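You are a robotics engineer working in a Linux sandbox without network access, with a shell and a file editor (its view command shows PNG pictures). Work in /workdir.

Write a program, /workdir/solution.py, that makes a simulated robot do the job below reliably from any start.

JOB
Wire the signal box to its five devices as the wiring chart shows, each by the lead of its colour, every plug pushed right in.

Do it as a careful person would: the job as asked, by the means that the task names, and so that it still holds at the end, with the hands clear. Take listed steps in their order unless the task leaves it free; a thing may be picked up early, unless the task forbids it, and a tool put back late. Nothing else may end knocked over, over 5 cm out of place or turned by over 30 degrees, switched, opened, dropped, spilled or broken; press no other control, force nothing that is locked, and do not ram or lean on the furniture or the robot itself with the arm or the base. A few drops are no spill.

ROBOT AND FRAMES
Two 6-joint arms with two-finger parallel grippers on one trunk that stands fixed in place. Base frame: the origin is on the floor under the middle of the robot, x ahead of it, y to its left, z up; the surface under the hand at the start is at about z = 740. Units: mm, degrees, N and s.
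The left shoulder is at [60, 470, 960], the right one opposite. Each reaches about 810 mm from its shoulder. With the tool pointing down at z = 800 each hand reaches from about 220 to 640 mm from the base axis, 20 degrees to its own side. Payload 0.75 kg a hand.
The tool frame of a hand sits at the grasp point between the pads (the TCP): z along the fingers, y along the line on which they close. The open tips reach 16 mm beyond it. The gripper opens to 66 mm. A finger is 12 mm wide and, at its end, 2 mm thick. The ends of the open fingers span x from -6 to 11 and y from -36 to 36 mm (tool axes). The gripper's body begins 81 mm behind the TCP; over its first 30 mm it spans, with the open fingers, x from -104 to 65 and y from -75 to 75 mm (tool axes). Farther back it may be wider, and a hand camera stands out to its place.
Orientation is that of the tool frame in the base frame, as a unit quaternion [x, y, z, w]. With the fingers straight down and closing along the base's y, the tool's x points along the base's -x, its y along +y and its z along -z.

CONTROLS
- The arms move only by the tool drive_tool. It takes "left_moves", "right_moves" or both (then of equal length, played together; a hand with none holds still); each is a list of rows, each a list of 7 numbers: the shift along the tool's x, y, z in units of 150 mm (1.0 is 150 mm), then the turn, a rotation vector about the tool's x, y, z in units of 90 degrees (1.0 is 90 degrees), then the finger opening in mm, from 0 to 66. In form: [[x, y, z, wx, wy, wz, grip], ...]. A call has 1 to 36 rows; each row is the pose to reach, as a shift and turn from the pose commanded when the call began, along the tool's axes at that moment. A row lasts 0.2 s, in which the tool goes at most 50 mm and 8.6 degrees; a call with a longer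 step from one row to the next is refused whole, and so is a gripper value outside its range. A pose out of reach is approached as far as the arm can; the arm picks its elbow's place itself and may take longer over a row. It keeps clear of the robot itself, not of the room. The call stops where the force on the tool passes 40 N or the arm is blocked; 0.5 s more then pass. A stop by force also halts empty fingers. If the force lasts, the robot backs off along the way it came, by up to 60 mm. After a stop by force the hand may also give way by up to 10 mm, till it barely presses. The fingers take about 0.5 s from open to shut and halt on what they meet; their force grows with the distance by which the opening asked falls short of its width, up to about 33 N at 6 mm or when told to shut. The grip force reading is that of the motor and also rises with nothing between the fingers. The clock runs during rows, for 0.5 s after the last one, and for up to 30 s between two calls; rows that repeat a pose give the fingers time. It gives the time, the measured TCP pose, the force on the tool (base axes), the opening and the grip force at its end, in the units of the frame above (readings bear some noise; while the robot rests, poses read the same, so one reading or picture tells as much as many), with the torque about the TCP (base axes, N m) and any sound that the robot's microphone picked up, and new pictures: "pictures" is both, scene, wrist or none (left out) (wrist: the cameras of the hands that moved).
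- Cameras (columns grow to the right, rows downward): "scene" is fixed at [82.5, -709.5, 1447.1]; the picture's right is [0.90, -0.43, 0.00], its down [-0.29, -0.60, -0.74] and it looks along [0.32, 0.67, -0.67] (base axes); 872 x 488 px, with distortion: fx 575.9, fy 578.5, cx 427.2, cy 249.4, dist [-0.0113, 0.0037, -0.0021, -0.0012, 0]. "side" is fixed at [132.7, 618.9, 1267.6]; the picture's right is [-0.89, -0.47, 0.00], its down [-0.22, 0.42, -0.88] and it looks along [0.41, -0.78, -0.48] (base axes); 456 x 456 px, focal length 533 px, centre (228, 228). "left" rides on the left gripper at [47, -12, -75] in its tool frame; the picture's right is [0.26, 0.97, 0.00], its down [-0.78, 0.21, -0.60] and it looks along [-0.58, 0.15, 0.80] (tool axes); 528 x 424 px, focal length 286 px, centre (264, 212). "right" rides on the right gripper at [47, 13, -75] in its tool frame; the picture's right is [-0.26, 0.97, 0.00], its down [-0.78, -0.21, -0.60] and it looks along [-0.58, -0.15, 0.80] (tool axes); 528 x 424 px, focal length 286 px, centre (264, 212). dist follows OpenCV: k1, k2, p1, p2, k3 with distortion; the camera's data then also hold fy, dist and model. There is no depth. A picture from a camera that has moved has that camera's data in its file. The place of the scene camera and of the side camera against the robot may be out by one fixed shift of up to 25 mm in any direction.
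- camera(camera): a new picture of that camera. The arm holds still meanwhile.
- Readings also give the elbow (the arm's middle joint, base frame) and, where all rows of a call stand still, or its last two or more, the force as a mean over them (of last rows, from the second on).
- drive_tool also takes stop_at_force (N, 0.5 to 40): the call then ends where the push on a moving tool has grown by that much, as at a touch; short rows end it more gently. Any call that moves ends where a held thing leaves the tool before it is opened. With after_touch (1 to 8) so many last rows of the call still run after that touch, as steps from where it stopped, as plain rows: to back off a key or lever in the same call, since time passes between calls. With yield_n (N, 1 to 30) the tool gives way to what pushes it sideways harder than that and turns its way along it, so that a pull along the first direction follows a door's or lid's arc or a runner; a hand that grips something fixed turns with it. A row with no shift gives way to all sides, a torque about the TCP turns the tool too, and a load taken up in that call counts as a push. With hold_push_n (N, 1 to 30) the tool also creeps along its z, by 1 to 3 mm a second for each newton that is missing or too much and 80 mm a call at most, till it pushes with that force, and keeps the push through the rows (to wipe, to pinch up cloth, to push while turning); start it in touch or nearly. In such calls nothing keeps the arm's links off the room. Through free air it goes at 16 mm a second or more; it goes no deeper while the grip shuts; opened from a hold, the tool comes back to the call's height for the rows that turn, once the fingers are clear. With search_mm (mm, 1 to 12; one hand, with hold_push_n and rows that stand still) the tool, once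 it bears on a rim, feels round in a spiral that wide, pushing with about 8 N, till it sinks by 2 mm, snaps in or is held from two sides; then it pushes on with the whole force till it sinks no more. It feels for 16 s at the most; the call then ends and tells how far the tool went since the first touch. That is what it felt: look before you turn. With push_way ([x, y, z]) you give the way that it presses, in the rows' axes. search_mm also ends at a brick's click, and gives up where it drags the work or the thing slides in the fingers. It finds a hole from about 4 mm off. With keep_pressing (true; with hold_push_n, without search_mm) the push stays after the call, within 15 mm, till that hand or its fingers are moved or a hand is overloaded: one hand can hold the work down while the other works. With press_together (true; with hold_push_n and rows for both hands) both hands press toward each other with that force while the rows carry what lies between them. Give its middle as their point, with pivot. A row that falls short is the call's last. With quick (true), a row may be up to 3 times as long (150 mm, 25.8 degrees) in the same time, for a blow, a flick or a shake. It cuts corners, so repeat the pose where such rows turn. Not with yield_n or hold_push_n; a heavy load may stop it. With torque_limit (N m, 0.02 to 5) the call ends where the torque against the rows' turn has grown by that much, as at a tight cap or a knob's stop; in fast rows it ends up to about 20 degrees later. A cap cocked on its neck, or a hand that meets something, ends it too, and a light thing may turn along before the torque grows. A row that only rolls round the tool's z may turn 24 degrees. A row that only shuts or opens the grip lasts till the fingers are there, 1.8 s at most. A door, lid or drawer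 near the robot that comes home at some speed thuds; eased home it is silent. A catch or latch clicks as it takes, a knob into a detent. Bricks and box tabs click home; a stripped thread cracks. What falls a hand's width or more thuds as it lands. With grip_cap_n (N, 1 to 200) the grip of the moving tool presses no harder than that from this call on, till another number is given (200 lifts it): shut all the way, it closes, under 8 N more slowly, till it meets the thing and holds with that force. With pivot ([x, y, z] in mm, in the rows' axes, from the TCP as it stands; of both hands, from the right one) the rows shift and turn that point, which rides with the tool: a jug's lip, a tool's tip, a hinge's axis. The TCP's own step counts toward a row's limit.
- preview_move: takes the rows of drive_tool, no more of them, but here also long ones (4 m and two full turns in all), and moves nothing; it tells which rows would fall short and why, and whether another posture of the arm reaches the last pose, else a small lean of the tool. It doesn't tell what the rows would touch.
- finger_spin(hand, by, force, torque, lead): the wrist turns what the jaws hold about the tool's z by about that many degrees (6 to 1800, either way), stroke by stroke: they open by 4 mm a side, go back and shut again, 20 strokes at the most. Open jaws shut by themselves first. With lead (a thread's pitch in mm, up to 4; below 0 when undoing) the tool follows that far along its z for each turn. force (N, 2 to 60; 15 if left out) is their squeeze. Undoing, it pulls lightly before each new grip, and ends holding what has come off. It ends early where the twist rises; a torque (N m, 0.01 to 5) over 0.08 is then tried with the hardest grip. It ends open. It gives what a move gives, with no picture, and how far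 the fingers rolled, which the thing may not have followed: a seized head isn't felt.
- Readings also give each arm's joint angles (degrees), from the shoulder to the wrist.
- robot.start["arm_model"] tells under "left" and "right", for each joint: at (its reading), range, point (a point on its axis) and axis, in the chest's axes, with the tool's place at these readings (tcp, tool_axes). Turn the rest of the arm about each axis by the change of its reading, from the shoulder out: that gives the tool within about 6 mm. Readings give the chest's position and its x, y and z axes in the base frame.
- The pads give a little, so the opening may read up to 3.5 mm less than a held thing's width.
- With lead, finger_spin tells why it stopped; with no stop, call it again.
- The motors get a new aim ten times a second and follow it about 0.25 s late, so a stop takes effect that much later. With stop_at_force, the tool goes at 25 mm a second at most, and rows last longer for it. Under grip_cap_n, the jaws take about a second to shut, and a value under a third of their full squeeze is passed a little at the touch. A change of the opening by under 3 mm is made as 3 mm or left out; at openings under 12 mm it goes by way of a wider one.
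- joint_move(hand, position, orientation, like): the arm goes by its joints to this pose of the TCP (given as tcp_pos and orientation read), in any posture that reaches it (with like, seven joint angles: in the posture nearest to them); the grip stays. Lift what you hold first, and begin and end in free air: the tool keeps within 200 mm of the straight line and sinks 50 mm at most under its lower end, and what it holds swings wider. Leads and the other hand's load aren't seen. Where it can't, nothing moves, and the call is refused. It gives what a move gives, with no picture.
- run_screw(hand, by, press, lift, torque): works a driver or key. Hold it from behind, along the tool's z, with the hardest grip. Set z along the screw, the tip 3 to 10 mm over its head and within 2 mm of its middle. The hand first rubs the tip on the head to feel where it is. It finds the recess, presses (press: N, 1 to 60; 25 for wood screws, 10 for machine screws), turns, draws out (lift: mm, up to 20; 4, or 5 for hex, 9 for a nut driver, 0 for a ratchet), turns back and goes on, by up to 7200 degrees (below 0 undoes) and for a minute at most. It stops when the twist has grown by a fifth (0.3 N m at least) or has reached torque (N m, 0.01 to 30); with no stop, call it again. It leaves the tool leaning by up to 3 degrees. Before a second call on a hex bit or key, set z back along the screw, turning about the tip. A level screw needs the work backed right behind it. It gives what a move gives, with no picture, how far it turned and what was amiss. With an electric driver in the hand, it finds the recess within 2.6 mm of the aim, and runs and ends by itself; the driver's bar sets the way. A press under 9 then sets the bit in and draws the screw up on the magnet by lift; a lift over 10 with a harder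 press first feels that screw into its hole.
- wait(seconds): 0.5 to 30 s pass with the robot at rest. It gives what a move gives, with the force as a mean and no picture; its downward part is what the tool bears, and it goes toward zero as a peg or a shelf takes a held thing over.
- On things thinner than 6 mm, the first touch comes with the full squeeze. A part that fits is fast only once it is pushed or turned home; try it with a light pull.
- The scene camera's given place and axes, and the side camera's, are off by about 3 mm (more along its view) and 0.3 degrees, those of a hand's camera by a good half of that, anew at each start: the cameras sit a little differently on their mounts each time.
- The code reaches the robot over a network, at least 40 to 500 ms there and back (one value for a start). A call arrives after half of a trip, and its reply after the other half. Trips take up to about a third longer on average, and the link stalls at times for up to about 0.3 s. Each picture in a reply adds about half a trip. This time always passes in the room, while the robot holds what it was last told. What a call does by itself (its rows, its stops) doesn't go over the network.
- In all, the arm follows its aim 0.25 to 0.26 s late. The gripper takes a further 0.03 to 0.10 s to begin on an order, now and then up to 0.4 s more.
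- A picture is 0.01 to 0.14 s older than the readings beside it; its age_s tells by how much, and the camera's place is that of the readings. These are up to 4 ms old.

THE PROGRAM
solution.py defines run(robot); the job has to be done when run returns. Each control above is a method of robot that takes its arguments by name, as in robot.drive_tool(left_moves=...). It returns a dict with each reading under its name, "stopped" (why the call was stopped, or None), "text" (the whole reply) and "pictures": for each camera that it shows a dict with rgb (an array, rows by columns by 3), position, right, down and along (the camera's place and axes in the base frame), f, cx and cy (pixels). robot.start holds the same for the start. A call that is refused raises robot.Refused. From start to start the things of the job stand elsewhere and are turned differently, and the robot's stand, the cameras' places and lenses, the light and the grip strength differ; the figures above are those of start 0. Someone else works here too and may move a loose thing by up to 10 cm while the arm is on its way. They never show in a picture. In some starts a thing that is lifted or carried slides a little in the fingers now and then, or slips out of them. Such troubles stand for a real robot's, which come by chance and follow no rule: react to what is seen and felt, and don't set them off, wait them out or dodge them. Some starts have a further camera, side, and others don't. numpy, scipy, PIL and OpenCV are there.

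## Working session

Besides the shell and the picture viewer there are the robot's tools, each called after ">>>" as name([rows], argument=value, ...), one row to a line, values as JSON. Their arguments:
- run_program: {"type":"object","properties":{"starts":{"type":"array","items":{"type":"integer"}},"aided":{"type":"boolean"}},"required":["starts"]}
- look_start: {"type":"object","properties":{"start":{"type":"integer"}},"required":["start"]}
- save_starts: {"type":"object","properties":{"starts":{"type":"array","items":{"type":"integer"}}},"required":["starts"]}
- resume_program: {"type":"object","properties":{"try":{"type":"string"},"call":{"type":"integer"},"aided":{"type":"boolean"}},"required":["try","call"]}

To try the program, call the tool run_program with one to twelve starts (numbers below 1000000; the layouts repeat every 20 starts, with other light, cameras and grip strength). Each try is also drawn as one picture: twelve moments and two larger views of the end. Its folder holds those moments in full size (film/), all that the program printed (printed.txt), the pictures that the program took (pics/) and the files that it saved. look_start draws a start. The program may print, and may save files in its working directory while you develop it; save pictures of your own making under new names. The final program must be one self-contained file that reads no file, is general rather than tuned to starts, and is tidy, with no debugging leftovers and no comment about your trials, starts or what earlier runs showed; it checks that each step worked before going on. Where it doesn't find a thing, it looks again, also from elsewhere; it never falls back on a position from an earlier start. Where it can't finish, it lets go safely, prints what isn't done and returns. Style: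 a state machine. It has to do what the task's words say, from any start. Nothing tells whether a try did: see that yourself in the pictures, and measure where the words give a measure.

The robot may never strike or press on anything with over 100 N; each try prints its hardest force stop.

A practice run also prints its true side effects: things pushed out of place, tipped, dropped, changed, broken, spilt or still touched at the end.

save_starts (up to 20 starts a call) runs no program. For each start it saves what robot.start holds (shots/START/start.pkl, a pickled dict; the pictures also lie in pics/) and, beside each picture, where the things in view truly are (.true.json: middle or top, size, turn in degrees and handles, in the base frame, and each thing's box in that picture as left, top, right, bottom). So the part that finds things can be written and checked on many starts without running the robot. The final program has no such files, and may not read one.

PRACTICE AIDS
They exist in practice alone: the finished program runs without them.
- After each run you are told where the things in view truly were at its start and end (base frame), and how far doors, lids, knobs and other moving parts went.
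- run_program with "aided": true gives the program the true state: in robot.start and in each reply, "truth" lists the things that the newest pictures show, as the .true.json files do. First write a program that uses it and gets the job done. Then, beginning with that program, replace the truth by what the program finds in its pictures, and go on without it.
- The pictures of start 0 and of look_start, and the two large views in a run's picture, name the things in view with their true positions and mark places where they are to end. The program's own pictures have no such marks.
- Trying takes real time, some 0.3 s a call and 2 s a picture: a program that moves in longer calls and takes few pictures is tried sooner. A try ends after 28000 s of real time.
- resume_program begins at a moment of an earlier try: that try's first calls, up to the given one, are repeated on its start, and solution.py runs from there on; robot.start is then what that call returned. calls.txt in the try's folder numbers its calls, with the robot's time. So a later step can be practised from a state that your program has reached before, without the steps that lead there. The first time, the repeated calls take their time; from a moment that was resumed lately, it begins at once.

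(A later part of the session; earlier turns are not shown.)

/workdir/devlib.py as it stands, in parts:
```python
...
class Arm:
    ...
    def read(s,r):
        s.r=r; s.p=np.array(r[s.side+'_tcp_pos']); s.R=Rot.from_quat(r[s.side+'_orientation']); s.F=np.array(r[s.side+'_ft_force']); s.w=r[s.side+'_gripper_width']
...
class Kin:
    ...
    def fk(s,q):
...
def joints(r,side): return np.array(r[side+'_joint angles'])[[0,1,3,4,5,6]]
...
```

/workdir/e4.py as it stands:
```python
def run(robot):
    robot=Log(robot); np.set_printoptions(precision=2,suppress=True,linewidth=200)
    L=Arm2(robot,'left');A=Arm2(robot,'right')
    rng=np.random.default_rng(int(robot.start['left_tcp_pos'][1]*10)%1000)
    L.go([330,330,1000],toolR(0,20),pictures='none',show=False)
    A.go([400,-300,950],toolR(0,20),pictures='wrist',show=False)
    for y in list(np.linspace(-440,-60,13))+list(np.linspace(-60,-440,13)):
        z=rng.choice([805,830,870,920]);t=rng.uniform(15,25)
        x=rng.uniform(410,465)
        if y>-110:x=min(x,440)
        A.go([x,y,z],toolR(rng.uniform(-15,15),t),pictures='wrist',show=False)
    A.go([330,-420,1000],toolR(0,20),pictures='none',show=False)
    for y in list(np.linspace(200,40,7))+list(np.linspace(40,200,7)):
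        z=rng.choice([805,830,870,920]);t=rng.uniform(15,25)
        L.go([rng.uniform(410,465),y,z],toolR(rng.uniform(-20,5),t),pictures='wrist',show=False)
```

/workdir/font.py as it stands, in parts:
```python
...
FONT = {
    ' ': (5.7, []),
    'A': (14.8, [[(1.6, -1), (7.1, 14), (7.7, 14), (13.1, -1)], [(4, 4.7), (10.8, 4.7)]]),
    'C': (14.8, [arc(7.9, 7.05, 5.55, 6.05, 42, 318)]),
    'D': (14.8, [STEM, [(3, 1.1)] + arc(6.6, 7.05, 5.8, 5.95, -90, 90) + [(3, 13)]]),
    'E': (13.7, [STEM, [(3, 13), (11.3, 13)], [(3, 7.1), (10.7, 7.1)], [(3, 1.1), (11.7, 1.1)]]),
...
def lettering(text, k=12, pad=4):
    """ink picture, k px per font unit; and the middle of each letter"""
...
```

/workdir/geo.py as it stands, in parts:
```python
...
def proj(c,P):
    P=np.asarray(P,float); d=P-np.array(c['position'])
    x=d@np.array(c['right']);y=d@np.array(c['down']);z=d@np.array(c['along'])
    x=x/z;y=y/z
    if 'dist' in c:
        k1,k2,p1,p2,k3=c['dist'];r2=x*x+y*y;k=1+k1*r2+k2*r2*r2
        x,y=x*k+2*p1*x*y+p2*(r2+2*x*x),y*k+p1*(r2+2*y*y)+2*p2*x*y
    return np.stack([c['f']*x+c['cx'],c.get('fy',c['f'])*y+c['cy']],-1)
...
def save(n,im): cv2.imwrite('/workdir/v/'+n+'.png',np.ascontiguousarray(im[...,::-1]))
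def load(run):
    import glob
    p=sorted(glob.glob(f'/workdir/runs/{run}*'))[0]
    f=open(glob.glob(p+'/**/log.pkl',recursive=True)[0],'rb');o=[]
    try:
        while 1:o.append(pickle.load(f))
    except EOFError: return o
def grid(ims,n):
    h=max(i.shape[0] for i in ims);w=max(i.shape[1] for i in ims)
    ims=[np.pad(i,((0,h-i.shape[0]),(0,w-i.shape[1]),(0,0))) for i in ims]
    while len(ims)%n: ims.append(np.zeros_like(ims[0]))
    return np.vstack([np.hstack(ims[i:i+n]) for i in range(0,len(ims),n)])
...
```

>>> run_program(starts=[0,3,9,16], aided=true)

```text
start 0: the program ran to its end; ended at 63 s after 43 calls; force stops 0; side effects: none; picture: runs/005_start0/film.png
truly, at the start (base frame, mm): green lead middle [378.0, 211.0, 743.0]; green plug middle [511.0, 234.0, 748.0], turned -94.0 degrees; green plug middle [506.0, 168.0, 748.0], turned -94.0 degrees; yellow lead middle [345.0, 32.0, 743.0]; yellow plug middle [479.0, 43.0, 748.0], turned -100.0 degrees; yellow plug middle [468.0, -22.0, 748.0], turned -100.0 degrees; blue lead middle [311.0, -230.0, 746.0]; blue plug middle [444.0, -255.0, 748.0], turned -113.0 degrees; blue plug middle [417.0, -314.0, 748.0], turned -113.0 degrees; orange lead middle [316.0, -207.0, 744.0]; orange plug middle [421.0, -122.0, 748.0], turned -65.0 degrees; orange plug middle [449.0, -186.0, 748.0], turned -64.0 degrees; red lead middle [367.0, -372.0, 743.0]; red plug middle [500.0, -392.0, 748.0], turned -113.0 degrees; red plug middle [475.0, -453.0, 748.0], turned -113.0 degrees
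truly, at the end (base frame, mm): green lead middle [378.0, 211.0, 743.0]; green plug middle [511.0, 234.0, 748.0], turned -94.0 degrees; green plug middle [506.0, 168.0, 748.0], turned -94.0 degrees; yellow lead middle [345.0, 32.0, 743.0]; yellow plug middle [479.0, 43.0, 748.0], turned -100.0 degrees; yellow plug middle [468.0, -22.0, 748.0], turned -100.0 degrees; blue lead middle [311.0, -230.0, 746.0]; blue plug middle [444.0, -255.0, 748.0], turned -113.0 degrees; blue plug middle [417.0, -314.0, 748.0], turned -113.0 degrees; orange lead middle [316.0, -207.0, 744.0]; orange plug middle [421.0, -122.0, 748.0], turned -65.0 degrees; orange plug middle [449.0, -186.0, 748.0], turned -64.0 degrees; red lead middle [367.0, -372.0, 743.0]; red plug middle [500.0, -392.0, 748.0], turned -113.0 degrees; red plug middle [475.0, -453.0, 748.0], turned -113.0 degrees; stores carton middle [785.0, 185.0, 784.0], turned -92.0 degrees

start 3: the program ran to its end; ended at 61 s after 43 calls; force stops 0; side effects: none; picture: runs/005_start3/film.png
truly, at the start (base frame, mm): green lead middle [364.0, 185.0, 743.0]; green plug middle [488.0, 236.0, 748.0], turned -82.0 degrees; green plug middle [498.0, 170.0, 748.0], turned -82.0 degrees; yellow lead middle [324.0, 50.0, 743.0]; yellow plug middle [456.0, 79.0, 748.0], turned -92.0 degrees; yellow plug middle [454.0, 13.0, 748.0], turned -92.0 degrees; blue lead middle [380.0, -265.0, 744.0]; blue plug middle [498.0, -240.0, 748.0], turned -101.0 degrees; blue plug middle [521.0, -303.0, 748.0], turned -96.0 degrees; orange lead middle [327.0, -198.0, 743.0]; orange plug middle [433.0, -113.0, 748.0], turned -64.0 degrees; orange plug middle [456.0, -170.0, 748.0], turned -67.0 degrees; red lead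 middle [353.0, -456.0, 743.0]; red plug middle [481.0, -416.0, 748.0], turned -87.0 degrees; red plug middle [485.0, -482.0, 748.0], turned -87.0 degrees; wiring chart middle [753.0, -106.0, 908.0], turned -89.0 degrees
truly, at the end (base frame, mm): green lead middle [364.0, 185.0, 743.0]; green plug middle [488.0, 236.0, 748.0], turned -82.0 degrees; green plug middle [498.0, 170.0, 748.0], turned -82.0 degrees; yellow lead middle [324.0, 50.0, 743.0]; yellow plug middle [456.0, 79.0, 748.0], turned -92.0 degrees; yellow plug middle [454.0, 13.0, 748.0], turned -92.0 degrees; blue lead middle [380.0, -265.0, 744.0]; blue plug middle [498.0, -240.0, 748.0], turned -101.0 degrees; blue plug middle [521.0, -303.0, 748.0], turned -96.0 degrees; orange lead middle [327.0, -198.0, 743.0]; orange plug middle [433.0, -113.0, 748.0], turned -64.0 degrees; orange plug middle [456.0, -170.0, 748.0], turned -67.0 degrees; red lead middle [353.0, -456.0, 743.0]; red plug middle [481.0, -416.0, 748.0], turned -87.0 degrees; red plug middle [485.0, -482.0, 748.0], turned -87.0 degrees; stores carton middle [785.0, 184.0, 784.0], turned -92.0 degrees

start 9: the program ran to its end; ended at 62 s after 43 calls; force stops 0; side effects: none; picture: runs/005_start9/film.png
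truly, at the start (base frame, mm): green lead middle [344.0, 171.0, 743.0]; green plug middle [478.0, 177.0, 748.0], turned -102.0 degrees; green plug middle [465.0, 112.0, 748.0], turned -102.0 degrees; yellow lead middle [277.0, 34.0, 743.0]; yellow plug middle [410.0, 15.0, 748.0], turned -112.0 degrees; yellow plug middle [385.0, -46.0, 748.0], turned -112.0 degrees; blue lead middle [319.0, -295.0, 743.0]; blue plug middle [408.0, -195.0, 748.0], turned -56.0 degrees; blue plug middle [445.0, -249.0, 748.0], turned -56.0 degrees; orange lead middle [387.0, -71.0, 743.0]; orange plug middle [509.0, -6.0, 748.0], turned -103.0 degrees; orange plug middle [494.0, -70.0, 748.0], turned -103.0 degrees; red lead middle [364.0, -408.0, 743.0]; red plug middle [473.0, -330.0, 748.0], turned -69.0 degrees; red plug middle [497.0, -392.0, 748.0], turned -69.0 degrees; wiring chart middle [768.0, -139.0, 908.0], turned -83.0 degrees
truly, at the end (base frame, mm): green lead middle [344.0, 171.0, 743.0]; green plug middle [478.0, 177.0, 748.0], turned -102.0 degrees; green plug middle [465.0, 112.0, 748.0], turned -102.0 degrees; yellow lead middle [277.0, 34.0, 743.0]; yellow plug middle [410.0, 15.0, 748.0], turned -112.0 degrees; yellow plug middle [385.0, -46.0, 748.0], turned -112.0 degrees; blue lead middle [319.0, -295.0, 743.0]; blue plug middle [408.0, -195.0, 748.0], turned -56.0 degrees; blue plug middle [445.0, -249.0, 748.0], turned -56.0 degrees; orange lead middle [387.0, -71.0, 743.0]; orange plug middle [509.0, -6.0, 748.0], turned -103.0 degrees; orange plug middle [494.0, -70.0, 748.0], turned -103.0 degrees; red lead middle [364.0, -408.0, 743.0]; red plug middle [473.0, -330.0, 748.0], turned -69.0 degrees; red plug middle [497.0, -392.0, 748.0], turned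 -69.0 degrees; stores carton middle [785.0, 184.0, 784.0], turned -92.0 degrees

start 16: the program ran to its end; ended at 71 s after 43 calls; force stops 0; side effects: none; picture: runs/005_start16/film.png
truly, at the start (base frame, mm): green lead middle [272.0, 9.0, 743.0]; green plug middle [379.0, 90.0, 748.0], turned -67.0 degrees; green plug middle [405.0, 30.0, 748.0], turned -65.0 degrees; yellow lead middle [373.0, 41.0, 744.0]; yellow plug middle [495.0, 101.0, 748.0], turned -111.0 degrees; yellow plug middle [471.0, 39.0, 748.0], turned -111.0 degrees; blue lead middle [269.0, -236.0, 746.0]; blue plug middle [393.0, -184.0, 748.0], turned -75.0 degrees; blue plug middle [403.0, -243.0, 748.0], turned -82.0 degrees; orange lead middle [370.0, -248.0, 743.0]; orange plug middle [469.0, -156.0, 748.0], turned -61.0 degrees; orange plug middle [500.0, -215.0, 748.0], turned -62.0 degrees; red lead middle [284.0, -291.0, 744.0]; red plug middle [417.0, -322.0, 748.0], turned -118.0 degrees; red plug middle [384.0, -379.0, 748.0], turned -115.0 degrees; stores carton middle [794.0, -437.0, 771.0], turned -89.0 degrees
truly, at the end (base frame, mm): green lead middle [272.0, 9.0, 743.0]; green plug middle [379.0, 90.0, 748.0], turned -67.0 degrees; green plug middle [405.0, 30.0, 748.0], turned -65.0 degrees; yellow lead middle [373.0, 41.0, 744.0]; yellow plug middle [495.0, 101.0, 748.0], turned -111.0 degrees; yellow plug middle [471.0, 39.0, 748.0], turned -111.0 degrees; blue lead middle [269.0, -236.0, 746.0]; blue plug middle [393.0, -184.0, 748.0], turned -75.0 degrees; blue plug middle [403.0, -243.0, 748.0], turned -82.0 degrees; orange lead middle [370.0, -248.0, 743.0]; orange plug middle [469.0, -156.0, 748.0], turned -61.0 degrees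; orange plug middle [500.0, -215.0, 748.0], turned -62.0 degrees; red lead middle [284.0, -291.0, 744.0]; red plug middle [417.0, -322.0, 748.0], turned -118.0 degrees; red plug middle [384.0, -379.0, 748.0], turned -115.0 degrees; stores carton middle [785.0, 184.0, 784.0], turned -92.0 degrees
```

```bash
ls /workdir/runs
```

```text
002_start0
003_start0
004_start0
005_start0
005_start16
005_start3
005_start9
```

```bash
cd /workdir; cat > loc.py <<'E'
import numpy as np, cv2
from scipy.optimize import least_squares
from scipy.spatial.transform import Rotation as Rot
from font import FONT, lettering
X,Y,Z=np.eye(3)
class View:
    def __init__(s,pic):
        s.rgb=pic['rgb']; s.gray=cv2.cvtColor(s.rgb,cv2.COLOR_RGB2GRAY).astype(np.float32)
        s.t=np.array(pic['position'],float); s.R=Rot.from_matrix(np.array([pic['right'],pic['down'],pic['along']]).T).as_matrix()
        s.f=pic['f']; s.c=np.array([pic['cx'],pic['cy']])-.5; s.t0=s.t.copy(); s.R0=s.R.copy()
    def project(s,P,R=None,t=None):
        d=(np.asarray(P)-(s.t if t is None else t))@(s.R if R is None else R)
        return s.f*d[...,:2]/np.maximum(d[...,2:],1)+s.c
    def rays(s,uv):
        d=(np.asarray(uv,float)-s.c)/s.f
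        return np.concatenate([d,np.ones_like(d[...,:1])],-1)@s.R.T
    def warp(s,im,mid,u,v,w,h):
        o=mid-u*(w-1)/2-v*(h-1)/2
        H=np.array([[s.f,0,s.c[0]],[0,s.f,s.c[1]],[0,0,1]])@s.R.T@np.c_[u,v,o-s.t]
        return cv2.warpPerspective(im,H,(w,h),flags=cv2.INTER_LINEAR|cv2.WARP_INVERSE_MAP)
    def sees(s,P,m=8):
        q=s.project(P); return bool(np.all(q>m) and q[0]<s.rgb.shape[1]-m and q[1]<s.rgb.shape[0]-m)
class Mark:
    def __init__(s,name,mid,v,ink,res,w=1):
        s.name=name; s.mid=np.array(mid,float); s.u=-Y; s.v=v; s.res=res; s.ink=ink.astype(np.float32); s.w=w; s.top=v[0]!=0
    def scores(s,view,reach):
        h,w=s.ink.shape; n=int(reach/s.res)
        im=view.warp(view.gray,s.mid,s.u*s.res,s.v*s.res,w+2*n,h+2*n)
        px=np.linalg.norm(s.mid-view.t)/view.f
        ink=cv2.GaussianBlur(s.ink,(0,0),max(.6,.8*px/s.res),borderType=cv2.BORDER_REPLICATE)
        return cv2.matchTemplate(im,ink,cv2.TM_CCOEFF_NORMED)
    def peak(s,sc,view):
        i,j=np.unravel_index(sc.argmax(),sc.shape); n=sc.shape[0]//2
        if not(0<i<2*n and 0<j<2*n): return 0,None
        sub=lambda a,b,c:.5*(a-c)/min(a-2*b+c,-1e-9)
        dj=j-n+sub(*sc[i,j-1:j+2]); di=i-n+sub(*sc[i-1:i+2,j])
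        return sc[i,j],view.project(s.mid+s.res*(dj*s.u+di*s.v))
def word(text,mid,v,height,width,sign,res,split):
    k=12;pad=4; im=lettering(text,k,pad).astype(np.float32)/255*sign; W=sum(FONT[c][0] for c in text)
    sx=width/W; sy=height/14.1
    def cut(a,b,name):
        w=int((b-a)*sx/res+2.4/res); h=int((height+3.)/res)
        M=np.array([[res/sx*k,0,(pad+(a+b)/2)*k-.5-(w-1)/2*res/sx*k],[0,res/sy*k,(pad+7.05)*k-.5-(h-1)/2*res/sy*k]])
        ink=cv2.warpAffine(cv2.GaussianBlur(im,(0,0),.4*res/sx*k),M,(w,h),flags=cv2.INTER_LINEAR|cv2.WARP_INVERSE_MAP)
        return Mark(name,mid-Y*((a+b)/2-W/2)*sx,v,ink,res,min(len(text),3) if not split else 1)
    if not split: return [cut(0,W,text)]
    e=np.cumsum([0]+[FONT[c][0] for c in text])
    return [cut(e[i],e[i+1],text+str(i)) for i,c in enumerate(text) if c!=' ']
def socket(name,mid,ring,res):
    n=int(8.5/res); r=np.hypot(*np.mgrid[-n:n+1,-n:n+1])*res; inside=lambda a:np.clip((a-r)/res+.5,0,1)
    return Mark(name,mid,-Z,inside(5.9)-inside(5.) if ring else -inside(5.1),res,1)
UNITS={'DOOR':(150,1),'CHUCK':(60,1),'AIR':(-290,-1),'LAMP':(-365,1),'STOP':(-440,-1)}
LAY={'DOOR':[11,44.6,752.2,11,45],'CHUCK':[9.3,45,752.2,9.3,45],'AIR':[11,27,752.2,11,27],'LAMP':[11,44,752.2,11,45],'STOP':[11,42.4,752.2,11,43]}
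XF=545
def build(res,split):
    M=[]
    def add(ms,unit,kind):
        for m in ms: m.unit=unit;m.kind=kind;M.append(m)
    for n,(y,sign) in UNITS.items():
        h,w,z,h2,w2=LAY[n]
        add([socket(n+'s',[XF,y,780],n=='LAMP',res)],n,'s')
        add(word(n,np.array([XF,y,z]),-Z,h,w,sign,res,split),n,'f')
        if split: add(word(n,np.array([XF+14,y,808]),-X,h2,w2,-1,res,split),n,'t')
    for i in range(5):
        y=-40-40*i
        add([socket('P%ds'%(i+1),[XF,y,780],False,res)],'BOX','s')
        add(word(str(i+1),np.array([XF,y,802.]),-Z,13.4,11,-1,res,split),'BOX','d')
        if split: add(word(str(i+1),np.array([XF+13,y,820.]),-X,15.6,13,-1,res,split),'BOX','t')
    add(word('CELL SIGNALS',np.array([XF,-120,751.5]),-Z,9,90.6,-1,res,split),'BOX','f')
    return M
COARSE=build(.8,False);FINE=build(.35,True)
def solve(view,P,Q,sig,tcp):
    P=np.array(P);Q=np.array(Q)
    def pose(x):
        D=Rot.from_rotvec(x[3:],degrees=True).as_matrix(); return D@view.R0,tcp+x[:3]+D@(view.t0-tcp)
    def res(x):
        e=(view.project(P,*pose(x))-Q)/sig; n2=(e**2).sum(1,keepdims=True)+1e-9
        return np.r_[(e*np.sqrt(4*np.log1p(n2/4)/n2)).ravel(),x[:3]/8,x[3:]/3]
    s=least_squares(res,view.x,method='lm'); view.x=s.x; view.R,view.t=pose(s.x)
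    view.cov=np.linalg.inv(s.jac.T@s.jac)
    return np.linalg.norm(view.project(P)-Q,axis=1)
def locate(view,tcp,reach=32,coarse=None,fine=None):
    coarse=coarse or COARSE; fine=fine or FINE
    view.x=np.zeros(6)
    ms=[m for m in coarse if view.sees(m.mid,-40) and np.linalg.norm(m.mid-view.t)<450]
    if not ms: return 0
    sc=[m.scores(view,reach) for m in ms]
    tot=sum(m.w*cv2.dilate(np.clip(s-.5,0,1),np.ones((9,9))) for m,s in zip(ms,sc))
    tot=cv2.GaussianBlur(tot,(0,0),2)
    i,j=np.unravel_index(tot.argmax(),tot.shape); I,J=np.indices(tot.shape); near=np.hypot(I-i,J-j)<10
    P=[];Q=[]
    for m,s in zip(ms,sc):
        v,q=m.peak(np.where(near,s,s-1),view)
        if v>.6: P.append(m.mid);Q.append(q)
    if len(P)<2: return 0
    solve(view,P,Q,15,tcp); solve(view,P,Q,1.5,tcp)
    for rch,sig in ((3.5,.8),(2.2,.4)):
        got=[]
        for m in fine:
            d=view.t-m.mid;D=np.linalg.norm(d)
            if not view.sees(m.mid) or D>400 or (d[2] if m.top else -d[0])<.35*D: continue
            v,q=m.peak(m.scores(view,rch),view)
            if v>.7: got.append((m,q))
        if len(got)<3: return 0
        e=solve(view,[m.mid for m,q in got],[q for m,q in got],sig,tcp)
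    view.got=got; view.e=e
    return int((e<1.2).sum())
E
cat > t1.py <<'E'
from geo import load,save,grid,lab
from loc import *
import time,pickle
np.set_printoptions(precision=1,suppress=True,linewidth=200)
out=[];t0=time.time()
for run in ('002','004','005_start0','005_start3','005_start9','005_start16'):
    L=load(run);o=[]
    for i,(n,kw,r) in enumerate(L):
        for cam in('left','right'):
            if cam in r.get('pictures',{}):
                v=View(r['pictures'][cam]);k=locate(v,np.array(r[cam+'_tcp_pos'])) if cam+'_tcp_pos' in r else 0
                o.append('%d:%d/%.2f'%(i,k,np.median(v.e)) if k else '%d:--'%i)
                if k>=6: out.append(dict(run=run,i=i,cam=cam,R=v.R,t=v.t,R0=v.R0,t0=v.t0,x=v.x,cov=v.cov,got=[(FINE.index(m),q) for m,q in v.got],r={k:v for k,v in r.items() if k!='pictures'}))
    print(run,' '.join(o))
print(time.time()-t0,len(out));pickle.dump(out,open('locs.pkl','wb'))
E
python3 t1.py; python3 -c "
from geo import *
print(load('004')[7][2].keys())"
```

```text
002 0:16/0.13 0:-- 2:33/0.24 3:15/0.47 4:17/0.33 5:20/0.32 6:19/0.21 7:20/0.19 8:15/0.18 9:17/0.25 10:7/0.18 11:-- 13:5/0.37 14:5/0.34 15:22/0.29 16:10/0.31 17:-- 18:-- 19:-- 20:3/0.33
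004 0:16/0.13 0:-- 7:-- 9:-- 11:-- 13:-- 15:-- 17:-- 19:-- 21:--
005_start0 0:16/0.13 0:-- 2:33/0.21 3:5/0.11 4:21/0.39 5:11/0.27 6:16/0.41 7:9/0.15 8:25/0.32 9:38/0.37 10:13/0.43 11:14/0.36 12:17/0.19 13:26/0.17 14:23/0.28 15:12/0.26 16:19/0.23 17:20/0.18 18:19/0.16 19:19/0.23 20:26/0.37 21:7/0.22 22:9/0.41 23:35/0.32 24:27/0.39 25:10/0.19 26:22/0.23 27:20/0.28 28:16/0.36 30:-- 31:-- 32:-- 33:9/0.13 34:6/0.16 35:-- 36:-- 37:23/0.26 38:-- 39:-- 40:-- 41:-- 42:-- 43:--
005_start3 0:18/0.26 0:21/0.23 2:32/0.30 3:19/0.33 4:16/0.49 5:17/0.34 6:17/0.35 7:23/0.33 8:24/0.37 9:32/0.32 10:12/0.23 11:14/0.33 12:13/0.29 13:17/0.20 14:31/0.27 15:24/0.26 16:20/0.27 17:19/0.17 18:32/0.24 19:15/0.27 20:16/0.43 21:7/0.26 22:7/0.22 23:17/0.30 24:16/0.28 25:17/0.29 26:10/0.24 27:16/0.44 28:18/0.39 30:14/0.11 31:9/0.22 32:9/0.17 33:12/0.23 34:23/0.18 35:9/0.10 36:13/0.09 37:17/0.26 38:8/0.06 39:20/0.22 40:10/0.29 41:5/0.10 42:9/0.23 43:5/0.14
005_start9 0:18/0.28 0:13/0.24 2:32/0.23 3:20/0.31 4:20/0.32 5:14/0.50 6:12/0.38 7:14/0.30 8:14/0.33 9:6/0.27 10:12/0.25 11:10/0.27 12:19/0.29 13:20/0.23 14:21/0.23 15:15/0.21 16:27/0.23 17:28/0.25 18:26/0.28 19:15/0.20 20:16/0.25 21:11/0.52 22:34/0.28 23:11/0.14 24:17/0.30 25:10/0.37 26:17/0.43 27:18/0.37 28:16/0.44 30:6/0.22 31:9/0.17 32:20/0.37 33:14/0.22 34:9/0.16 35:28/0.24 36:31/0.36 37:12/0.12 38:10/0.10 39:8/0.10 40:24/0.19 41:14/0.19 42:14/0.29 43:12/0.15
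005_start16 0:-- 0:25/0.27 2:32/0.30 3:22/0.42 4:18/0.39 5:24/0.32 6:18/0.34 7:17/0.26 8:14/0.17 9:10/0.17 10:11/0.37 11:10/0.25 12:17/0.38 13:20/0.20 14:19/0.19 15:24/0.23 16:23/0.27 17:19/0.22 18:22/0.29 19:18/0.21 20:26/0.26 21:12/0.50 22:15/0.27 23:10/0.24 24:18/0.29 25:18/0.30 26:23/0.45 27:18/0.55 28:17/0.56 30:-- 31:-- 32:-- 33:-- 34:-- 35:-- 36:-- 37:-- 38:-- 39:-- 40:-- 41:-- 42:-- 43:--
10.581824779510498 155
dict_keys(['stopped', 'text', 'taken', 'truth', 'pictures'])
```

```bash
cd /workdir; python3 -c "
from geo import load,save,grid,lab
from loc import *
ims=[]
for run,i in (('005_start0',31),('005_start0',35),('005_start0',40),('005_start16',31),('005_start16',35),('005_start16',40)):
    r=load(run)[i][2];v=View(r['pictures']['left'])
    im=v.warp(v.rgb,np.array([545,100,780.]),-Y*.5,-Z*.5,520,280)
    for y in (150,60): cv2.circle(im,(260+2*(100-y),140),10,(0,255,0))
    ims.append(im)
save('z',grid(ims,3))
"
```

```text
(no output)
```

View /workdir/v/z.png

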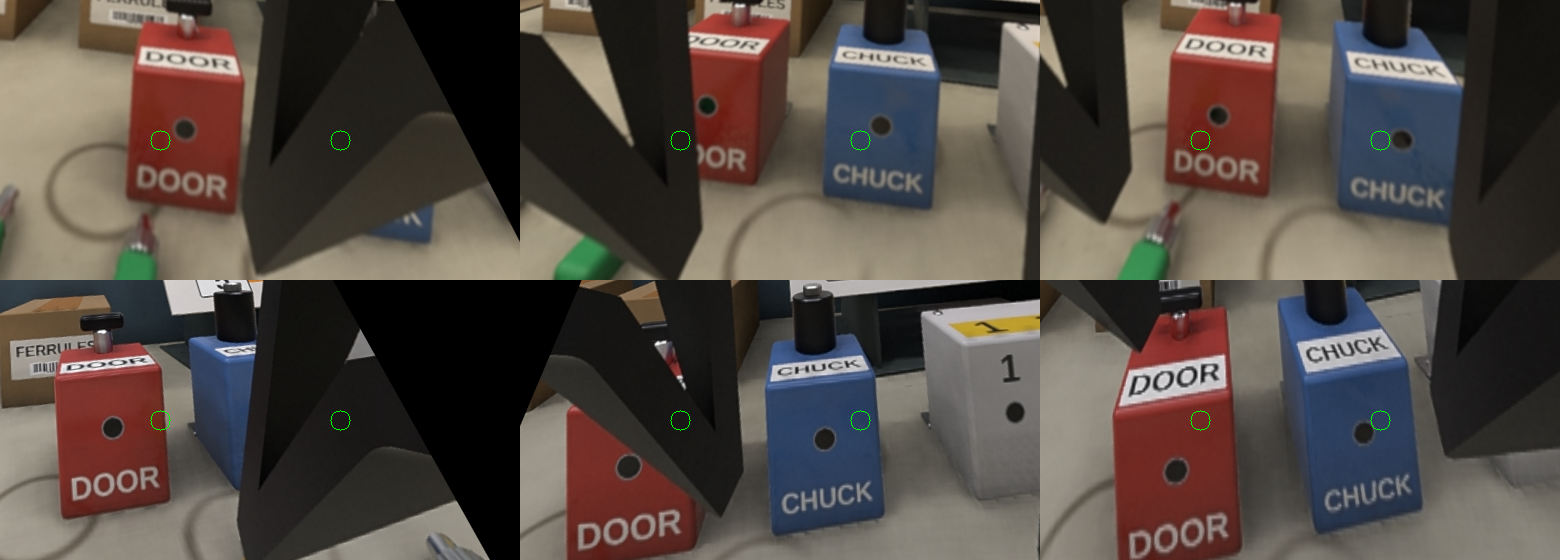

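```bash
cd /workdir; python3 - <<'E'
s=open('loc.py').read()
a=s.index("    view.x=np.zeros(6)\n"); b=s.index("    i,j=np.unravel_index(tot")
s=s[:a]+'''    ms=[m for m in coarse if view.sees(m.mid,-40) and np.linalg.norm(m.mid-view.t)<450]
    if not ms: return 0
    best=None
    for roll in (-8,-4,0,4,8):
        view.x=np.array([0,0,0,roll,0,0.]); D=Rot.from_rotvec(view.x[3:],degrees=True).as_matrix(); view.R,view.t=D@view.R0,tcp+D@(view.t0-tcp)
        sc=[m.scores(view,reach) for m in ms]
        tot=sum(m.w*cv2.dilate(np.clip(s-.5,0,1),np.ones((9,9))) for m,s in zip(ms,sc))
        tot=cv2.GaussianBlur(tot,(0,0),2)
        if best is None or tot.max()>best[0].max(): best=tot,sc,view.x,view.R,view.t
    tot,sc,view.x,view.R,view.t=best
'''+s[b:]
s=s.replace("s.gray=cv2","s.val=s.rgb.max(2).astype(np.float32); s.gray=cv2")
s=s.replace("im=view.warp(view.gray,","im=view.warp(view.val if s.kind=='s' else view.gray,")
s=s.replace("reach=32","reach=40").replace("x[3:]/3]","x[3:]/4]")
open('loc.py','w').write(s)
s=open('t1.py').read()
s=s.replace("        for cam in('left'","        if 'time' in r: last=r\n        r={**last,**r}\n        for cam in('left'")
open('t1.py','w').write(s)
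E
python3 t1.py | cut -c1-900
cat > ba1.py <<'E'
from loc import *
import pickle,scipy.sparse as sp
np.set_printoptions(precision=2,suppress=True,linewidth=200)
O=pickle.load(open('locs.pkl','rb'));O=[o for o in O if len(o['got'])>=9]
n=len(FINE);P0=np.array([m.mid for m in FINE])
ci=np.concatenate([[k]*len(o['got']) for k,o in enumerate(O)]);mi=np.array([g[0] for o in O for g in o['got']]);Q=np.array([g[1] for o in O for g in o['got']])
R0=np.array([o['R'] for o in O]);t0=np.array([o['t'] for o in O])
units=list(UNITS)+['BOX'];ui=np.array([units.index(m.unit) for m in FINE]);top=np.array([m.top for m in FINE]);U=np.array([m.u for m in FINE]);V=np.array([m.v for m in FINE])
sock=np.array([m.kind=='s' for m in FINE]);boxs=sock&(ui==5)
def pts(x):
    d=x[:2*n].reshape(n,2);g=x[2*n:2*n+9]
    P=P0+d[:,:1]*U+d[:,1:]*V
    P[:,2]+=top*np.where(ui==5,g[0],g[1]);P[:,0]+=np.r_[g[2:7],0][ui]
    return P,d,g
def res(x):
    P,d,g=pts(x);c=x[2*n+9:].reshape(-1,6)
    R=Rot.from_rotvec(c[:,3:],degrees=True).as_matrix()@R0;t=t0+c[:,:3]
    e=np.einsum('ni,nij->nj',P[mi]-t[ci],R[ci]);q=285.6*(1+g[7]/100)*e[:,:2]/e[:,2:];r2=(q**2).sum(1,keepdims=True)/285.6**2;q=q*(1+g[8]/100*r2)+[263.5,211.5]
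    return np.r_[((q-Q)/.3).ravel(),(d/np.where(boxs,.01,5)[:,None]).ravel(),g[:7]/5,g[7:]/FREE,(d[sock][:,1])/.05]
import sys
FREE=float(sys.argv[1])
x=np.zeros(2*n+9+6*len(O))
S=sp.lil_matrix((len(res(x)),len(x)),dtype=int)
for k in range(len(ci)):
    for r in(2*k,2*k+1): S[r,2*mi[k]:2*mi[k]+2]=1;S[r,2*n:2*n+9]=1;S[r,2*n+9+6*ci[k]:2*n+15+6*ci[k]]=1
b=2*len(ci)
for k in range(2*n+9):S[b+k,k]=1
for k,j in enumerate(np.where(sock)[0]):S[b+2*n+9+k,2*j+1]=1
from scipy.optimize._numdiff import approx_derivative,group_columns
import scipy.sparse.linalg as sl
grp=group_columns(S)
for it in range(12):
    r=res(x);J=approx_derivative(res,x,method='2-point',abs_step=1e-4,sparsity=(S,grp));w=np.ones(len(r));w[:b]=1/(1+(r[:b]/1.5)**2)
    x-=sl.spsolve((J.T@sp.diags(w)@J+1e-6*sp.eye(len(x))).tocsc(),J.T@(w*r))
P,d,g=pts(x);print('g',g,'med',np.median(np.abs(res(x)[:b]))*.3)
from collections import defaultdict
G=defaultdict(list)
for k,m in enumerate(FINE):G[(m.unit,m.kind)].append(k)
for key,ks in G.items():
    print(key,'n',[int((mi==k).sum()) for k in ks],'du',d[ks,0],'dv',d[ks,1])
E
python3 ba1.py 0.001; python3 ba1.py 5 | head -1
```

```text
002 0:16/0.12 0:-- 2:33/0.24 3:15/0.46 4:17/0.32 5:19/0.32 6:19/0.21 7:20/0.19 8:15/0.18 9:17/0.24 10:7/0.18 11:-- 13:6/0.53 14:5/0.56 15:22/0.29 16:10/0.30 17:14/0.22 18:15/0.26 19:7/0.11 20:21/0.19
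004 0:16/0.12 0:-- 7:14/0.17 9:14/0.17 11:15/0.15 13:14/0.18 15:15/0.16 17:15/0.17 19:15/0.18 21:15/0.17
005_start0 0:16/0.12 0:-- 2:33/0.24 3:5/0.11 4:21/0.39 5:12/0.22 6:16/0.38 7:9/0.14 8:25/0.32 9:38/0.35 10:13/0.44 11:15/0.39 12:21/0.19 13:28/0.23 14:25/0.20 15:12/0.26 16:19/0.22 17:20/0.17 18:19/0.17 19:19/0.21 20:26/0.40 21:7/0.23 22:9/0.40 23:35/0.26 24:27/0.35 25:10/0.20 26:22/0.24 27:20/0.28 28:16/0.36 30:-- 31:9/0.18 32:25/0.21 33:25/0.23 34:11/0.18 35:17/0.15 36:25/0.31 37:29/0.37 38:20/0.20 39:18/0.31 40:20/0.25 41:9/0.10 42:9/0.15 43:--
005_start3 0:18/0.27 0:21/0.23 2:32/0.30 3:19/0.34 4:16/0.50 5:17/0.34 6:17/0.35 7:23/0.33 8:24/0.37 9:32/0.30 10:12/0.23 11:16/0.40 12:13/0.31 13:17/0.20 14:31/0.27 15:24/0.26 16:20/0.31 17:19/0.17 18:32/0.25 19:15/0.27 20:16/0.43 21:7/0.25 22:7/0.22 23:17/0.29 24:16/0.27 25:17/0.31 26:10/0.25 27:17/0.44 28:18/0.40 30:14/0.11 31:9/0.19 32:9/0.15 33:12/0.23 34:23/0.17 35:10/0.11 36:13/0.10 37:17/0.26 38:8/0.06 39:20/0.22 40:10/0.30 41:5/0.10 42:9/0.23 43:5/0.11
005_start9 0:18/0.27 0:13/0.25 2:32/0.23 3:20/0.31 4:20/0.32 5:14/0.51 6:12/0.34 7:14/0.30 8:14/0.32 9:6/0.28 10:12/0.26 11:10/0.26 12:19/0.29 13:20/0.23 14:21/0.23 15:15/0.21 16:27/0.23 17:28/0.25 18:26/0.28 19:15/0.20 20:16/0.25 21:11/0.52 22:34/0.28 23:11/0.12 24:17/0.30 25:10/0.35 26:17/0.41 27:18/0.37 28:16/0.43 30:6/0.21 31:9/0.15 32:20/0.36 33:14/0.22 34:9/0.16 35:28/0.24 36:31/0.35 37:12/0.12 38:8/0.15 39:8/0.10 40:24/0.19 41:14/0.18 42:14/0.29 43:12/0.14
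005_start16 0:-- 0:25/0.27 2:32/0.29 3:22/0.41 4:18/0.39 5:24/0.32 6:18/0.35 7:17/0.27 8:16/0.24 9:10/0.17 10:11/0.36 11:10/0.24 12:17/0.38 13:20/0.19 14:19/0.21 15:24/0.25 16:23/0.27 17:19/0.22 18:22/0.31 19:18/0.21 20:26/0.25 21:13/0.47 22:16/0.45 23:11/0.24 24:18/0.29 25:18/0.31 26:23/0.45 27:18/0.55 28:17/0.56 30:9/0.13 31:5/0.06 32:10/0.18 33:11/0.14 34:18/0.21 35:17/0.37 36:25/0.22 37:21/0.23 38:14/0.19 39:15/0.27 40:20/0.21 41:20/0.28 42:5/0.07 43:--
19.463976621627808 188
g [-1.63  0.3  -0.12 -0.04 -0.02 -0.   -0.12  0.   -0.  ] med 0.034236120116673874
('DOOR', 's') n [46] du [0.31] dv [0.]
('DOOR', 'f') n [38, 41, 45, 45] du [0.12 0.17 0.2  0.39] dv [-1.28 -1.26 -1.26 -1.28]
('DOOR', 't') n [35, 38, 39, 39] du [0.14 0.18 0.11 0.27] dv [1.33 1.31 1.3  1.46]
('CHUCK', 's') n [39] du [0.22] dv [-0.]
('CHUCK', 'f') n [51, 52, 48, 45, 45] du [ 0.06  0.03  0.01 -0.18 -0.16] dv [-1.12 -1.15 -1.07 -1.12 -1.1 ]
('CHUCK', 't') n [37, 36, 36, 31, 30] du [ 0.04 -0.01  0.02 -0.15 -0.12] dv [1.43 1.45 1.28 1.4  1.5 ]
('AIR', 's') n [63] du [-0.02] dv [0.01]
('AIR', 'f') n [66, 70, 68] du [-0.21 -0.3  -0.14] dv [-1.01 -0.92 -1.03]
('AIR', 't') n [43, 45, 42] du [-0.24 -0.33 -0.12] dv [1.17 1.2  1.34]
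('LAMP', 's') n [59] du [0.] dv [0.01]
('LAMP', 'f') n [73, 69, 66, 66] du [-0.22 -0.26 -0.29 -0.23] dv [-1.1  -1.13 -1.3  -1.15]
('LAMP', 't') n [49, 43, 45, 45] du [ 0.27 -0.1  -0.38 -0.55] dv [0.91 1.14 1.15 1.42]
('STOP', 's') n [42] du [0.] dv [-0.01]
('STOP', 'f') n [54, 50, 44, 44] du [ 0.38  0.02 -0.61 -0.8 ] dv [-1.02 -0.99 -1.02 -0.96]
('STOP', 't') n [43, 40, 36, 31] du [ 0.73  0.17 -0.6  -0.96] dv [1.31 1.66 1.29 1.49]
('BOX', 's') n [32, 46, 55, 45, 40] du [ 0. -0.  0.  0. -0.] dv [-0.  0. -0.  0. -0.]
('BOX', 'd') n [28, 42, 47, 39, 38] du [-0.06 -0.03 -0.16 -0.24 -0.18] dv [-0.38 -0.35 -0.26 -0.42 -0.49]
('BOX', 't') n [13, 13, 17, 18, 17] du [ 0.02 -0.11 -0.15 -0.08 -0.28] dv [-3.36 -3.28 -3.29 -3.4  -3.4 ]
('BOX', 'f') n [57, 57, 62, 61, 61, 62, 60, 67, 65, 59, 53] du [ 0.01 -0.02  0.12  0.11 -0.25 -0.13 -0.18 -0.16 -0.29 -0.22 -0.14] dv [-0.67 -0.67 -0.72 -0.72 -0.63 -0.55 -0.62 -0.58 -0.68 -0.74 -0.65]
g [-1.65  0.3  -0.17 -0.06 -0.04 -0.04 -0.18  0.09 -0.06] med 0.03421819608087873
```

```bash
cd /workdir; python3 - <<'E'
s=open('loc.py').read()
s=s.replace("LAY={'DOOR':[11,44.6,752.2,11,45],'CHUCK':[9.3,45,752.2,9.3,45],'AIR':[11,27,752.2,11,27],'LAMP':[11,44,752.2,11,45],'STOP':[11,42.4,752.2,11,43]}",
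"LAY={'DOOR':[10.2,44.9,753.4,10.2,45],'CHUCK':[9.3,44.7,753.3,9.3,44.8],'AIR':[11,27.1,753.2,11,27.1],'LAMP':[11,44,753.3,11,43.9],'STOP':[11,40.8,753.2,11,40.7]}")
s=s.replace("np.array([XF,y,z])","np.array([XF,y+.2,z])").replace("XF+14,y,808]","XF+12.7,y+.2,808.3]").replace("XF,y,802.]","XF,y+.15,802.4]").replace("XF+13,y,820.]","XF+16.3,y+.15,818.3]").replace("XF,-120,751.5]),-Z,9,90.6","XF,-119.9,752.15]),-Z,9,90.3")
open('loc.py','w').write(s)
E
python3 t1.py | tail -1; python3 ba1.py 0.001 | cut -c1-150
cat > t2.py <<'E'
from geo import load
from devlib import *
import pickle
np.set_printoptions(precision=1,suppress=True,linewidth=200,sign=' ')
O=pickle.load(open('locs.pkl','rb'))
for run,cam in (('005_start0','right'),('005_start16','left'),('004','right')):
    K=Kin(load(run)[0][2],cam);prev=None
    for o in O:
        if o['run']==run and o['cam']==cam and len(o['got'])>=9:
            q=joints(o['r'],cam);p,R,J=K.fk(q)
            print('%2d'%o['i'],q.round().astype(int),'x',o['x'],'sd',np.sqrt(np.diag(o['cov']))[[0,2,4,5]],'dq',np.linalg.solve(J,o['x']),'dir',''.join('+-'[int(a<0)] for a in (q-prev)) if prev is not None else '');prev=q
E
python3 t2.py
```

```text
20.29715847969055 189
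g [ 0.06 -0.01 -0.11 -0.04 -0.03  0.01 -0.11  0.   -0.  ] med 0.031751768931940205
('DOOR', 's') n [44] du [0.26] dv [0.]
('DOOR', 'f') n [36, 39, 46, 46] du [0.41 0.37 0.32 0.45] dv [-0.1  -0.09 -0.08 -0.15]
('DOOR', 't') n [34, 35, 35, 36] du [0.34 0.33 0.27 0.39] dv [0.03 0.02 0.01 0.03]
('CHUCK', 's') n [39] du [0.18] dv [-0.]
('CHUCK', 'f') n [50, 50, 47, 45, 45] du [0.13 0.13 0.17 0.06 0.14] dv [-0.04 -0.07 -0.05 -0.03 -0.01]
('CHUCK', 't') n [35, 34, 34, 29, 28] du [0.1  0.11 0.17 0.04 0.09] dv [0.12 0.13 0.08 0.09 0.17]
('AIR', 's') n [60] du [-0.04] dv [0.01]
('AIR', 'f') n [64, 67, 65] du [-0.01 -0.12  0.02] dv [-0.04  0.06 -0.03]
('AIR', 't') n [36, 37, 36] du [-0.02 -0.13  0.04] dv [-0.08 -0.09 -0.01]
('LAMP', 's') n [58] du [-0.03] dv [0.01]
('LAMP', 'f') n [71, 66, 64, 65] du [-0.05 -0.11 -0.14 -0.06] dv [-0.14 -0.08 -0.21 -0.02]
('LAMP', 't') n [43, 38, 42, 43] du [-0.04 -0.06 -0.06  0.01] dv [-0.21 -0.15 -0.14  0.09]
('STOP', 's') n [41] du [-0.05] dv [-0.01]
('STOP', 'f') n [53, 50, 43, 43] du [-0.08 -0.06 -0.24 -0.12] dv [-0.03  0.11 -0.02  0.07]
('STOP', 't') n [41, 39, 34, 30] du [ 0.03  0.01 -0.14 -0.02] dv [ 0.04  0.27 -0.01  0.16]
('BOX', 's') n [32, 46, 55, 46, 40] du [ 0. -0.  0.  0. -0.] dv [-0.  0. -0.  0. -0.]
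('BOX', 'd') n [28, 43, 47, 39, 38] du [ 0.08  0.15 -0.01 -0.08 -0.03] dv [ 0.01  0.05  0.14 -0.04 -0.09]
('BOX', 't') n [14, 13, 17, 21, 23] du [ 0.16  0.04  0.03  0.07 -0.13] dv [-0.04 -0.    0.02 -0.12 -0.1 ]
('BOX', 'f') n [57, 57, 62, 61, 61, 62, 62, 67, 65, 59, 53] du [-0.02 -0.02  0.15  0.15 -0.16 -0.03 -0.06 -0.01 -0.1  -0.02  0.08] dv [-0.02 -0.02 -0.
 2 [ 32  -2 116 -14  50  40] x [-3.8  0.5  1.1  1.7  1.4  3.7] sd [ 1.1  0.8  0.3  0.1] dq [-1.5 -1.   0.6  4.6 -0.6 -7.4] dir 
 4 [ 12   4 118 -10  40  26] x [-0.8 -1.3  1.6  1.7  0.7  3.2] sd [ 0.7  0.5  0.3  0.2] dq [-1.8 -0.5  0.   5.2 -0.1 -8.2] dir -+++--
 5 [ 19   8 132 -22  19  38] x [-2.  -4.   2.1  0.4  0.6  2. ] sd [ 1.7  2.4  1.   0.7] dq [-1.5 -0.9  0.4  5.8 -0.2 -8.6] dir +++--+
 6 [ 24  16 121 -33  25  62] x [-3.5 -4.6  0.4  0.5  1.3  2.3] sd [ 1.1  0.9  0.6  0.3] dq [-1.5 -0.9  0.8  5.  -0.9 -7.9] dir ++--++
 7 [ 27  14 125 -18  24  38] x [-1.7 -2.7  2.5  0.7  0.9  1.9] sd [ 1.4  2.3  1.   0.8] dq [-1.3 -0.8  0.3  5.1  0.  -7.5] dir +-++--
 8 [ 30  13 105 -13  53  50] x [-2.8  0.1  1.2  2.3  1.8  3.6] sd [ 0.7  0.5  0.3  0.1] dq [-1.5 -0.8  0.5  4.7 -0.7 -7.4] dir +--+++
 9 [ 33  12 108 -16  41  36] x [-2.3 -2.7  1.6  1.2  1.4  3.2] sd [ 0.5  0.3  0.2  0. ] dq [-1.6 -0.9  0.6  5.  -0.6 -7.7] dir +-+---
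10 [ 38  27 101 -23  42  66] x [-3.2 -2.8  0.5  1.2  2.2  3. ] sd [ 0.4  0.5  0.4  0.1] dq [-1.4 -0.9  0.8  4.8 -0.9 -7.4] dir ++--++
11 [ 42  27 101 -19  42  60] x [-2.6 -2.4  1.7  1.3  2.2  3. ] sd [ 0.8  0.9  0.5  0.2] dq [-1.4 -1.   0.7  4.9 -0.7 -7.5] dir +++++-
12 [ 44  25  86 -14  60  55] x [-3.8 -0.5  1.   1.9  2.4  4. ] sd [ 0.9  0.6  0.3  0.1] dq [-1.2 -1.1  1.1  4.2 -1.1 -6.8] dir +--++-
13 [ 46  30  84 -13  56  54] x [-3.7 -1.2  1.4  1.8  2.1  3.8] sd [ 0.5  0.5  0.2  0.1] dq [-1.2 -1.3  1.5  4.2 -1.4 -6.7] dir ++-+--
14 [ 52  31  83 -17  56  61] x [-3.9 -1.8  1.1  1.3  2.6  3.8] sd [ 0.6  0.7  0.3  0.1] dq [-1.2 -1.2  1.4  4.2 -1.3 -6.7] dir ++---+
15 [ 53  37  83 -20  45  52] x [-3.2 -3.7  1.3  0.5  2.   3. ] sd [ 1.   1.1  0.6  0.6] dq [-1.  -1.2  1.5  4.  -1.1 -6.2] dir ++----
16 [ 54  43  77 -24  51  72] x [-3.6 -3.4  0.6  0.6  2.9  3.4] sd [ 0.7  0.8  0.4  0.4] dq [-1.1 -1.3  1.6  4.3 -1.4 -6.7] dir ++--++
17 [ 52  36  89 -26  42  62] x [-3.1 -4.5  1.2  0.5  2.4  3. ] sd [ 0.6  0.9  0.4  0.1] dq [-1.2 -1.3  1.4  4.5 -1.2 -7. ] dir --+---
18 [ 46  36  90 -23  38  54] x [-2.5 -4.4  1.4  0.7  1.8  3. ] sd [ 0.5  0.6  0.4  0.1] dq [-1.3 -1.2  1.4  4.5 -1.3 -7. ] dir -+++--
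19 [ 47  31 102 -26  35  62] x [-3.2 -3.7  1.6  0.7  2.   2.5] sd [ 0.6  1.1  0.5  0.5] dq [-1.2 -1.1  1.   4.6 -0.9 -7. ] dir +-+--+
20 [ 43  23  91 -20  58  65] x [-3.8 -1.2 -0.   1.6  2.9  3.9] sd [ 0.6  0.4  0.2  0.1] dq [-1.4 -1.   0.9  4.5 -1.  -7.2] dir ---+++
22 [ 33  23 109 -14  33  37] x [-2.1 -1.7  1.6  1.1  0.7  2. ] sd [ 0.6  1.2  0.7  0.9] dq [-1.  -0.8  0.9  3.5 -0.8 -5.4] dir -+++--
23 [ 31   7 114 -17  39  38] x [-2.3 -2.7  1.6  1.1  1.3  3.1] sd [ 0.6  0.4  0.2  0.1] dq [-1.6 -0.9  0.5  5.2 -0.5 -8. ] dir --+-++
24 [ 28   7 111 -17  47  50] x [-3.5 -0.6  0.4  1.7  1.6  3.5] sd [ 0.5  0.4  0.2  0.1] dq [-1.5 -0.9  0.7  4.6 -0.8 -7.4] dir ----++
25 [ 22  14 128 -14  20  29] x [-1.2 -4.5  2.7  0.8  0.3  2.1] sd [ 1.2  2.3  1.   0.5] dq [-1.6 -0.9  0.7  5.7 -0.5 -8.6] dir -+++--
26 [ 18   6 114 -11  48  38] x [-1.2  0.   1.6  2.3  1.2  3.4] sd [ 0.8  0.5  0.3  0.2] dq [-1.8 -0.5  0.   4.9 -0.2 -7.9] dir ---+++
27 [ 12   4 117  -9  42  26] x [-0.6 -0.9  1.8  1.8  0.7  3.3] sd [ 0.9  0.5  0.3  0.2] dq [-1.8 -0.5 -0.   5.1 -0.1 -8.1] dir --++--
28 [  6   6 122  -5  35  15] x [-0.2 -1.8  2.6  1.5  0.1  2.8] sd [ 1.3  0.7  0.5  0.2] dq [-1.7 -0.5  0.   4.9  0.  -7.8] dir -+++--
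30 [ 39  15  99 -10  51  34] x [ 3.1 -7.9 -0.5  4.1 -3.5 -6.1] sd [ 3.3  1.   0.8  0.9] dq [ 2.3  0.9 -0.7 -5.5 -0.6 -1.5] dir 
32 [ 46  30  98 -18  42  55] x [ -0.2 -10.3  -0.4   3.   -3.4  -7.8] sd [ 1.4  2.1  1.   0.7] dq [ 2.2  0.6 -0.1 -5.4 -1.2 -2.2] dir ++---+
33 [ 49  32  94 -18  41  54] x [ -1.4 -10.9  -0.2   2.9  -3.6  -7.5] sd [ 1.1  2.5  1.1  0.7] dq [ 2.2  0.6 -0.3 -5.5 -0.9 -1.8] dir ++-+--
34 [ 51  34  86 -20  48  62] x [ -0.6 -11.8   0.2   3.2  -4.1  -6.8] sd [ 1.3  1.5  0.8  0.4] dq [ 2.3  0.9 -0.6 -5.8 -0.7 -1.5] dir ++--++
35 [ 49  39  76 -12  50  39] x [ -1.2 -10.4  -0.8   3.4  -4.2  -6.4] sd [ 0.6  0.9  0.5  0.2] dq [ 2.2  0.9 -0.9 -5.5 -0.5 -1.8] dir -+-++-
36 [ 57  39  71 -25  60  73] x [  1.1 -12.3   3.1   3.2  -4.3  -6. ] sd [ 1.   0.9  0.5  0.1] dq [ 2.   1.2 -1.4 -5.2 -0.3 -2.4] dir +---++
37 [ 53  37  66 -15  62  45] x [  0.6 -10.3   0.1   3.5  -4.7  -5.3] sd [ 0.6  0.6  0.3  0.2] dq [ 2.2  1.2 -1.3 -5.6 -0.4 -1.7] dir ---++-
38 [ 51  39  76 -17  50  53] x [ -1.  -11.5   0.1   3.3  -4.3  -6.4] sd [ 1.6  1.5  0.9  0.3] dq [ 2.3  0.9 -0.9 -5.7 -0.6 -1.7] dir -++--+
39 [ 50  32  85 -19  47  50] x [ -1.1 -11.5   0.4   3.4  -4.2  -6.7] sd [ 1.8  1.4  0.9  0.4] dq [ 2.3  0.8 -0.5 -5.7 -0.8 -1.6] dir --+---
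40 [ 44  28  83 -11  53  32] x [ 0.6 -9.3 -0.8  3.9 -4.1 -6. ] sd [ 0.7  0.4  0.3  0.2] dq [ 2.3  0.8 -0.6 -5.5 -0.8 -1.8] dir ---++-
41 [ 44  29  94 -10  43  35] x [-0.7 -9.2 -1.2  3.3 -3.7 -7.1] sd [ 0.6  0.8  0.4  0.3] dq [ 2.2  0.6 -0.3 -5.4 -0.9 -1.9] dir -+++-+
 7 [ 48  30 102 -15  30  35] x [-2.4 -3.4  3.6  0.8  1.   2.3] sd [ 1.1  1.6  0.7  0.6] dq [-1.  -1.2  1.2  4.2 -0.7 -6.3] dir 
 9 [ 48  32 103 -17  27  36] x [-2.3 -3.7  2.9  0.7  0.8  2. ] sd [ 1.   1.8  0.7  0.6] dq [-0.9 -1.1  1.3  3.7 -1.  -5.6] dir +++--+
11 [ 48  34 103 -18  26  38] x [-2.6 -3.8  3.3  0.6  0.9  1.9] sd [ 0.8  1.8  0.7  0.6] dq [-0.8 -1.2  1.3  3.9 -0.8 -5.7] dir ++---+
13 [ 48  34 103 -18  25  37] x [-2.2 -3.8  3.   0.6  0.6  1.8] sd [ 0.9  1.9  0.8  0.6] dq [-0.8 -1.1  1.4  3.4 -1.  -5.2] dir ++-+--
15 [ 48  35 103 -18  25  37] x [-2.2 -3.6  3.   0.6  0.6  1.7] sd [ 0.8  1.9  0.8  0.6] dq [-0.7 -1.1  1.4  3.2 -1.  -4.9] dir +++--+
17 [ 48  36 103 -19  24  38] x [-2.7 -3.6  2.6  0.6  0.5  1.6] sd [ 0.8  2.   0.8  0.6] dq [-0.6 -1.1  1.5  2.8 -1.1 -4.4] dir -+---+
19 [ 48  36 103 -19  24  38] x [-2.6 -3.7  2.7  0.6  0.5  1.6] sd [ 0.8  2.   0.8  0.6] dq [-0.6 -1.1  1.5  2.8 -1.1 -4.3] dir ++-+-+
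21 [ 48  36 103 -19  24  39] x [-2.6 -3.8  2.7  0.6  0.5  1.6] sd [ 0.8  2.   0.8  0.6] dq [-0.7 -1.1  1.5  2.8 -1.1 -4.5] dir +++--+
```

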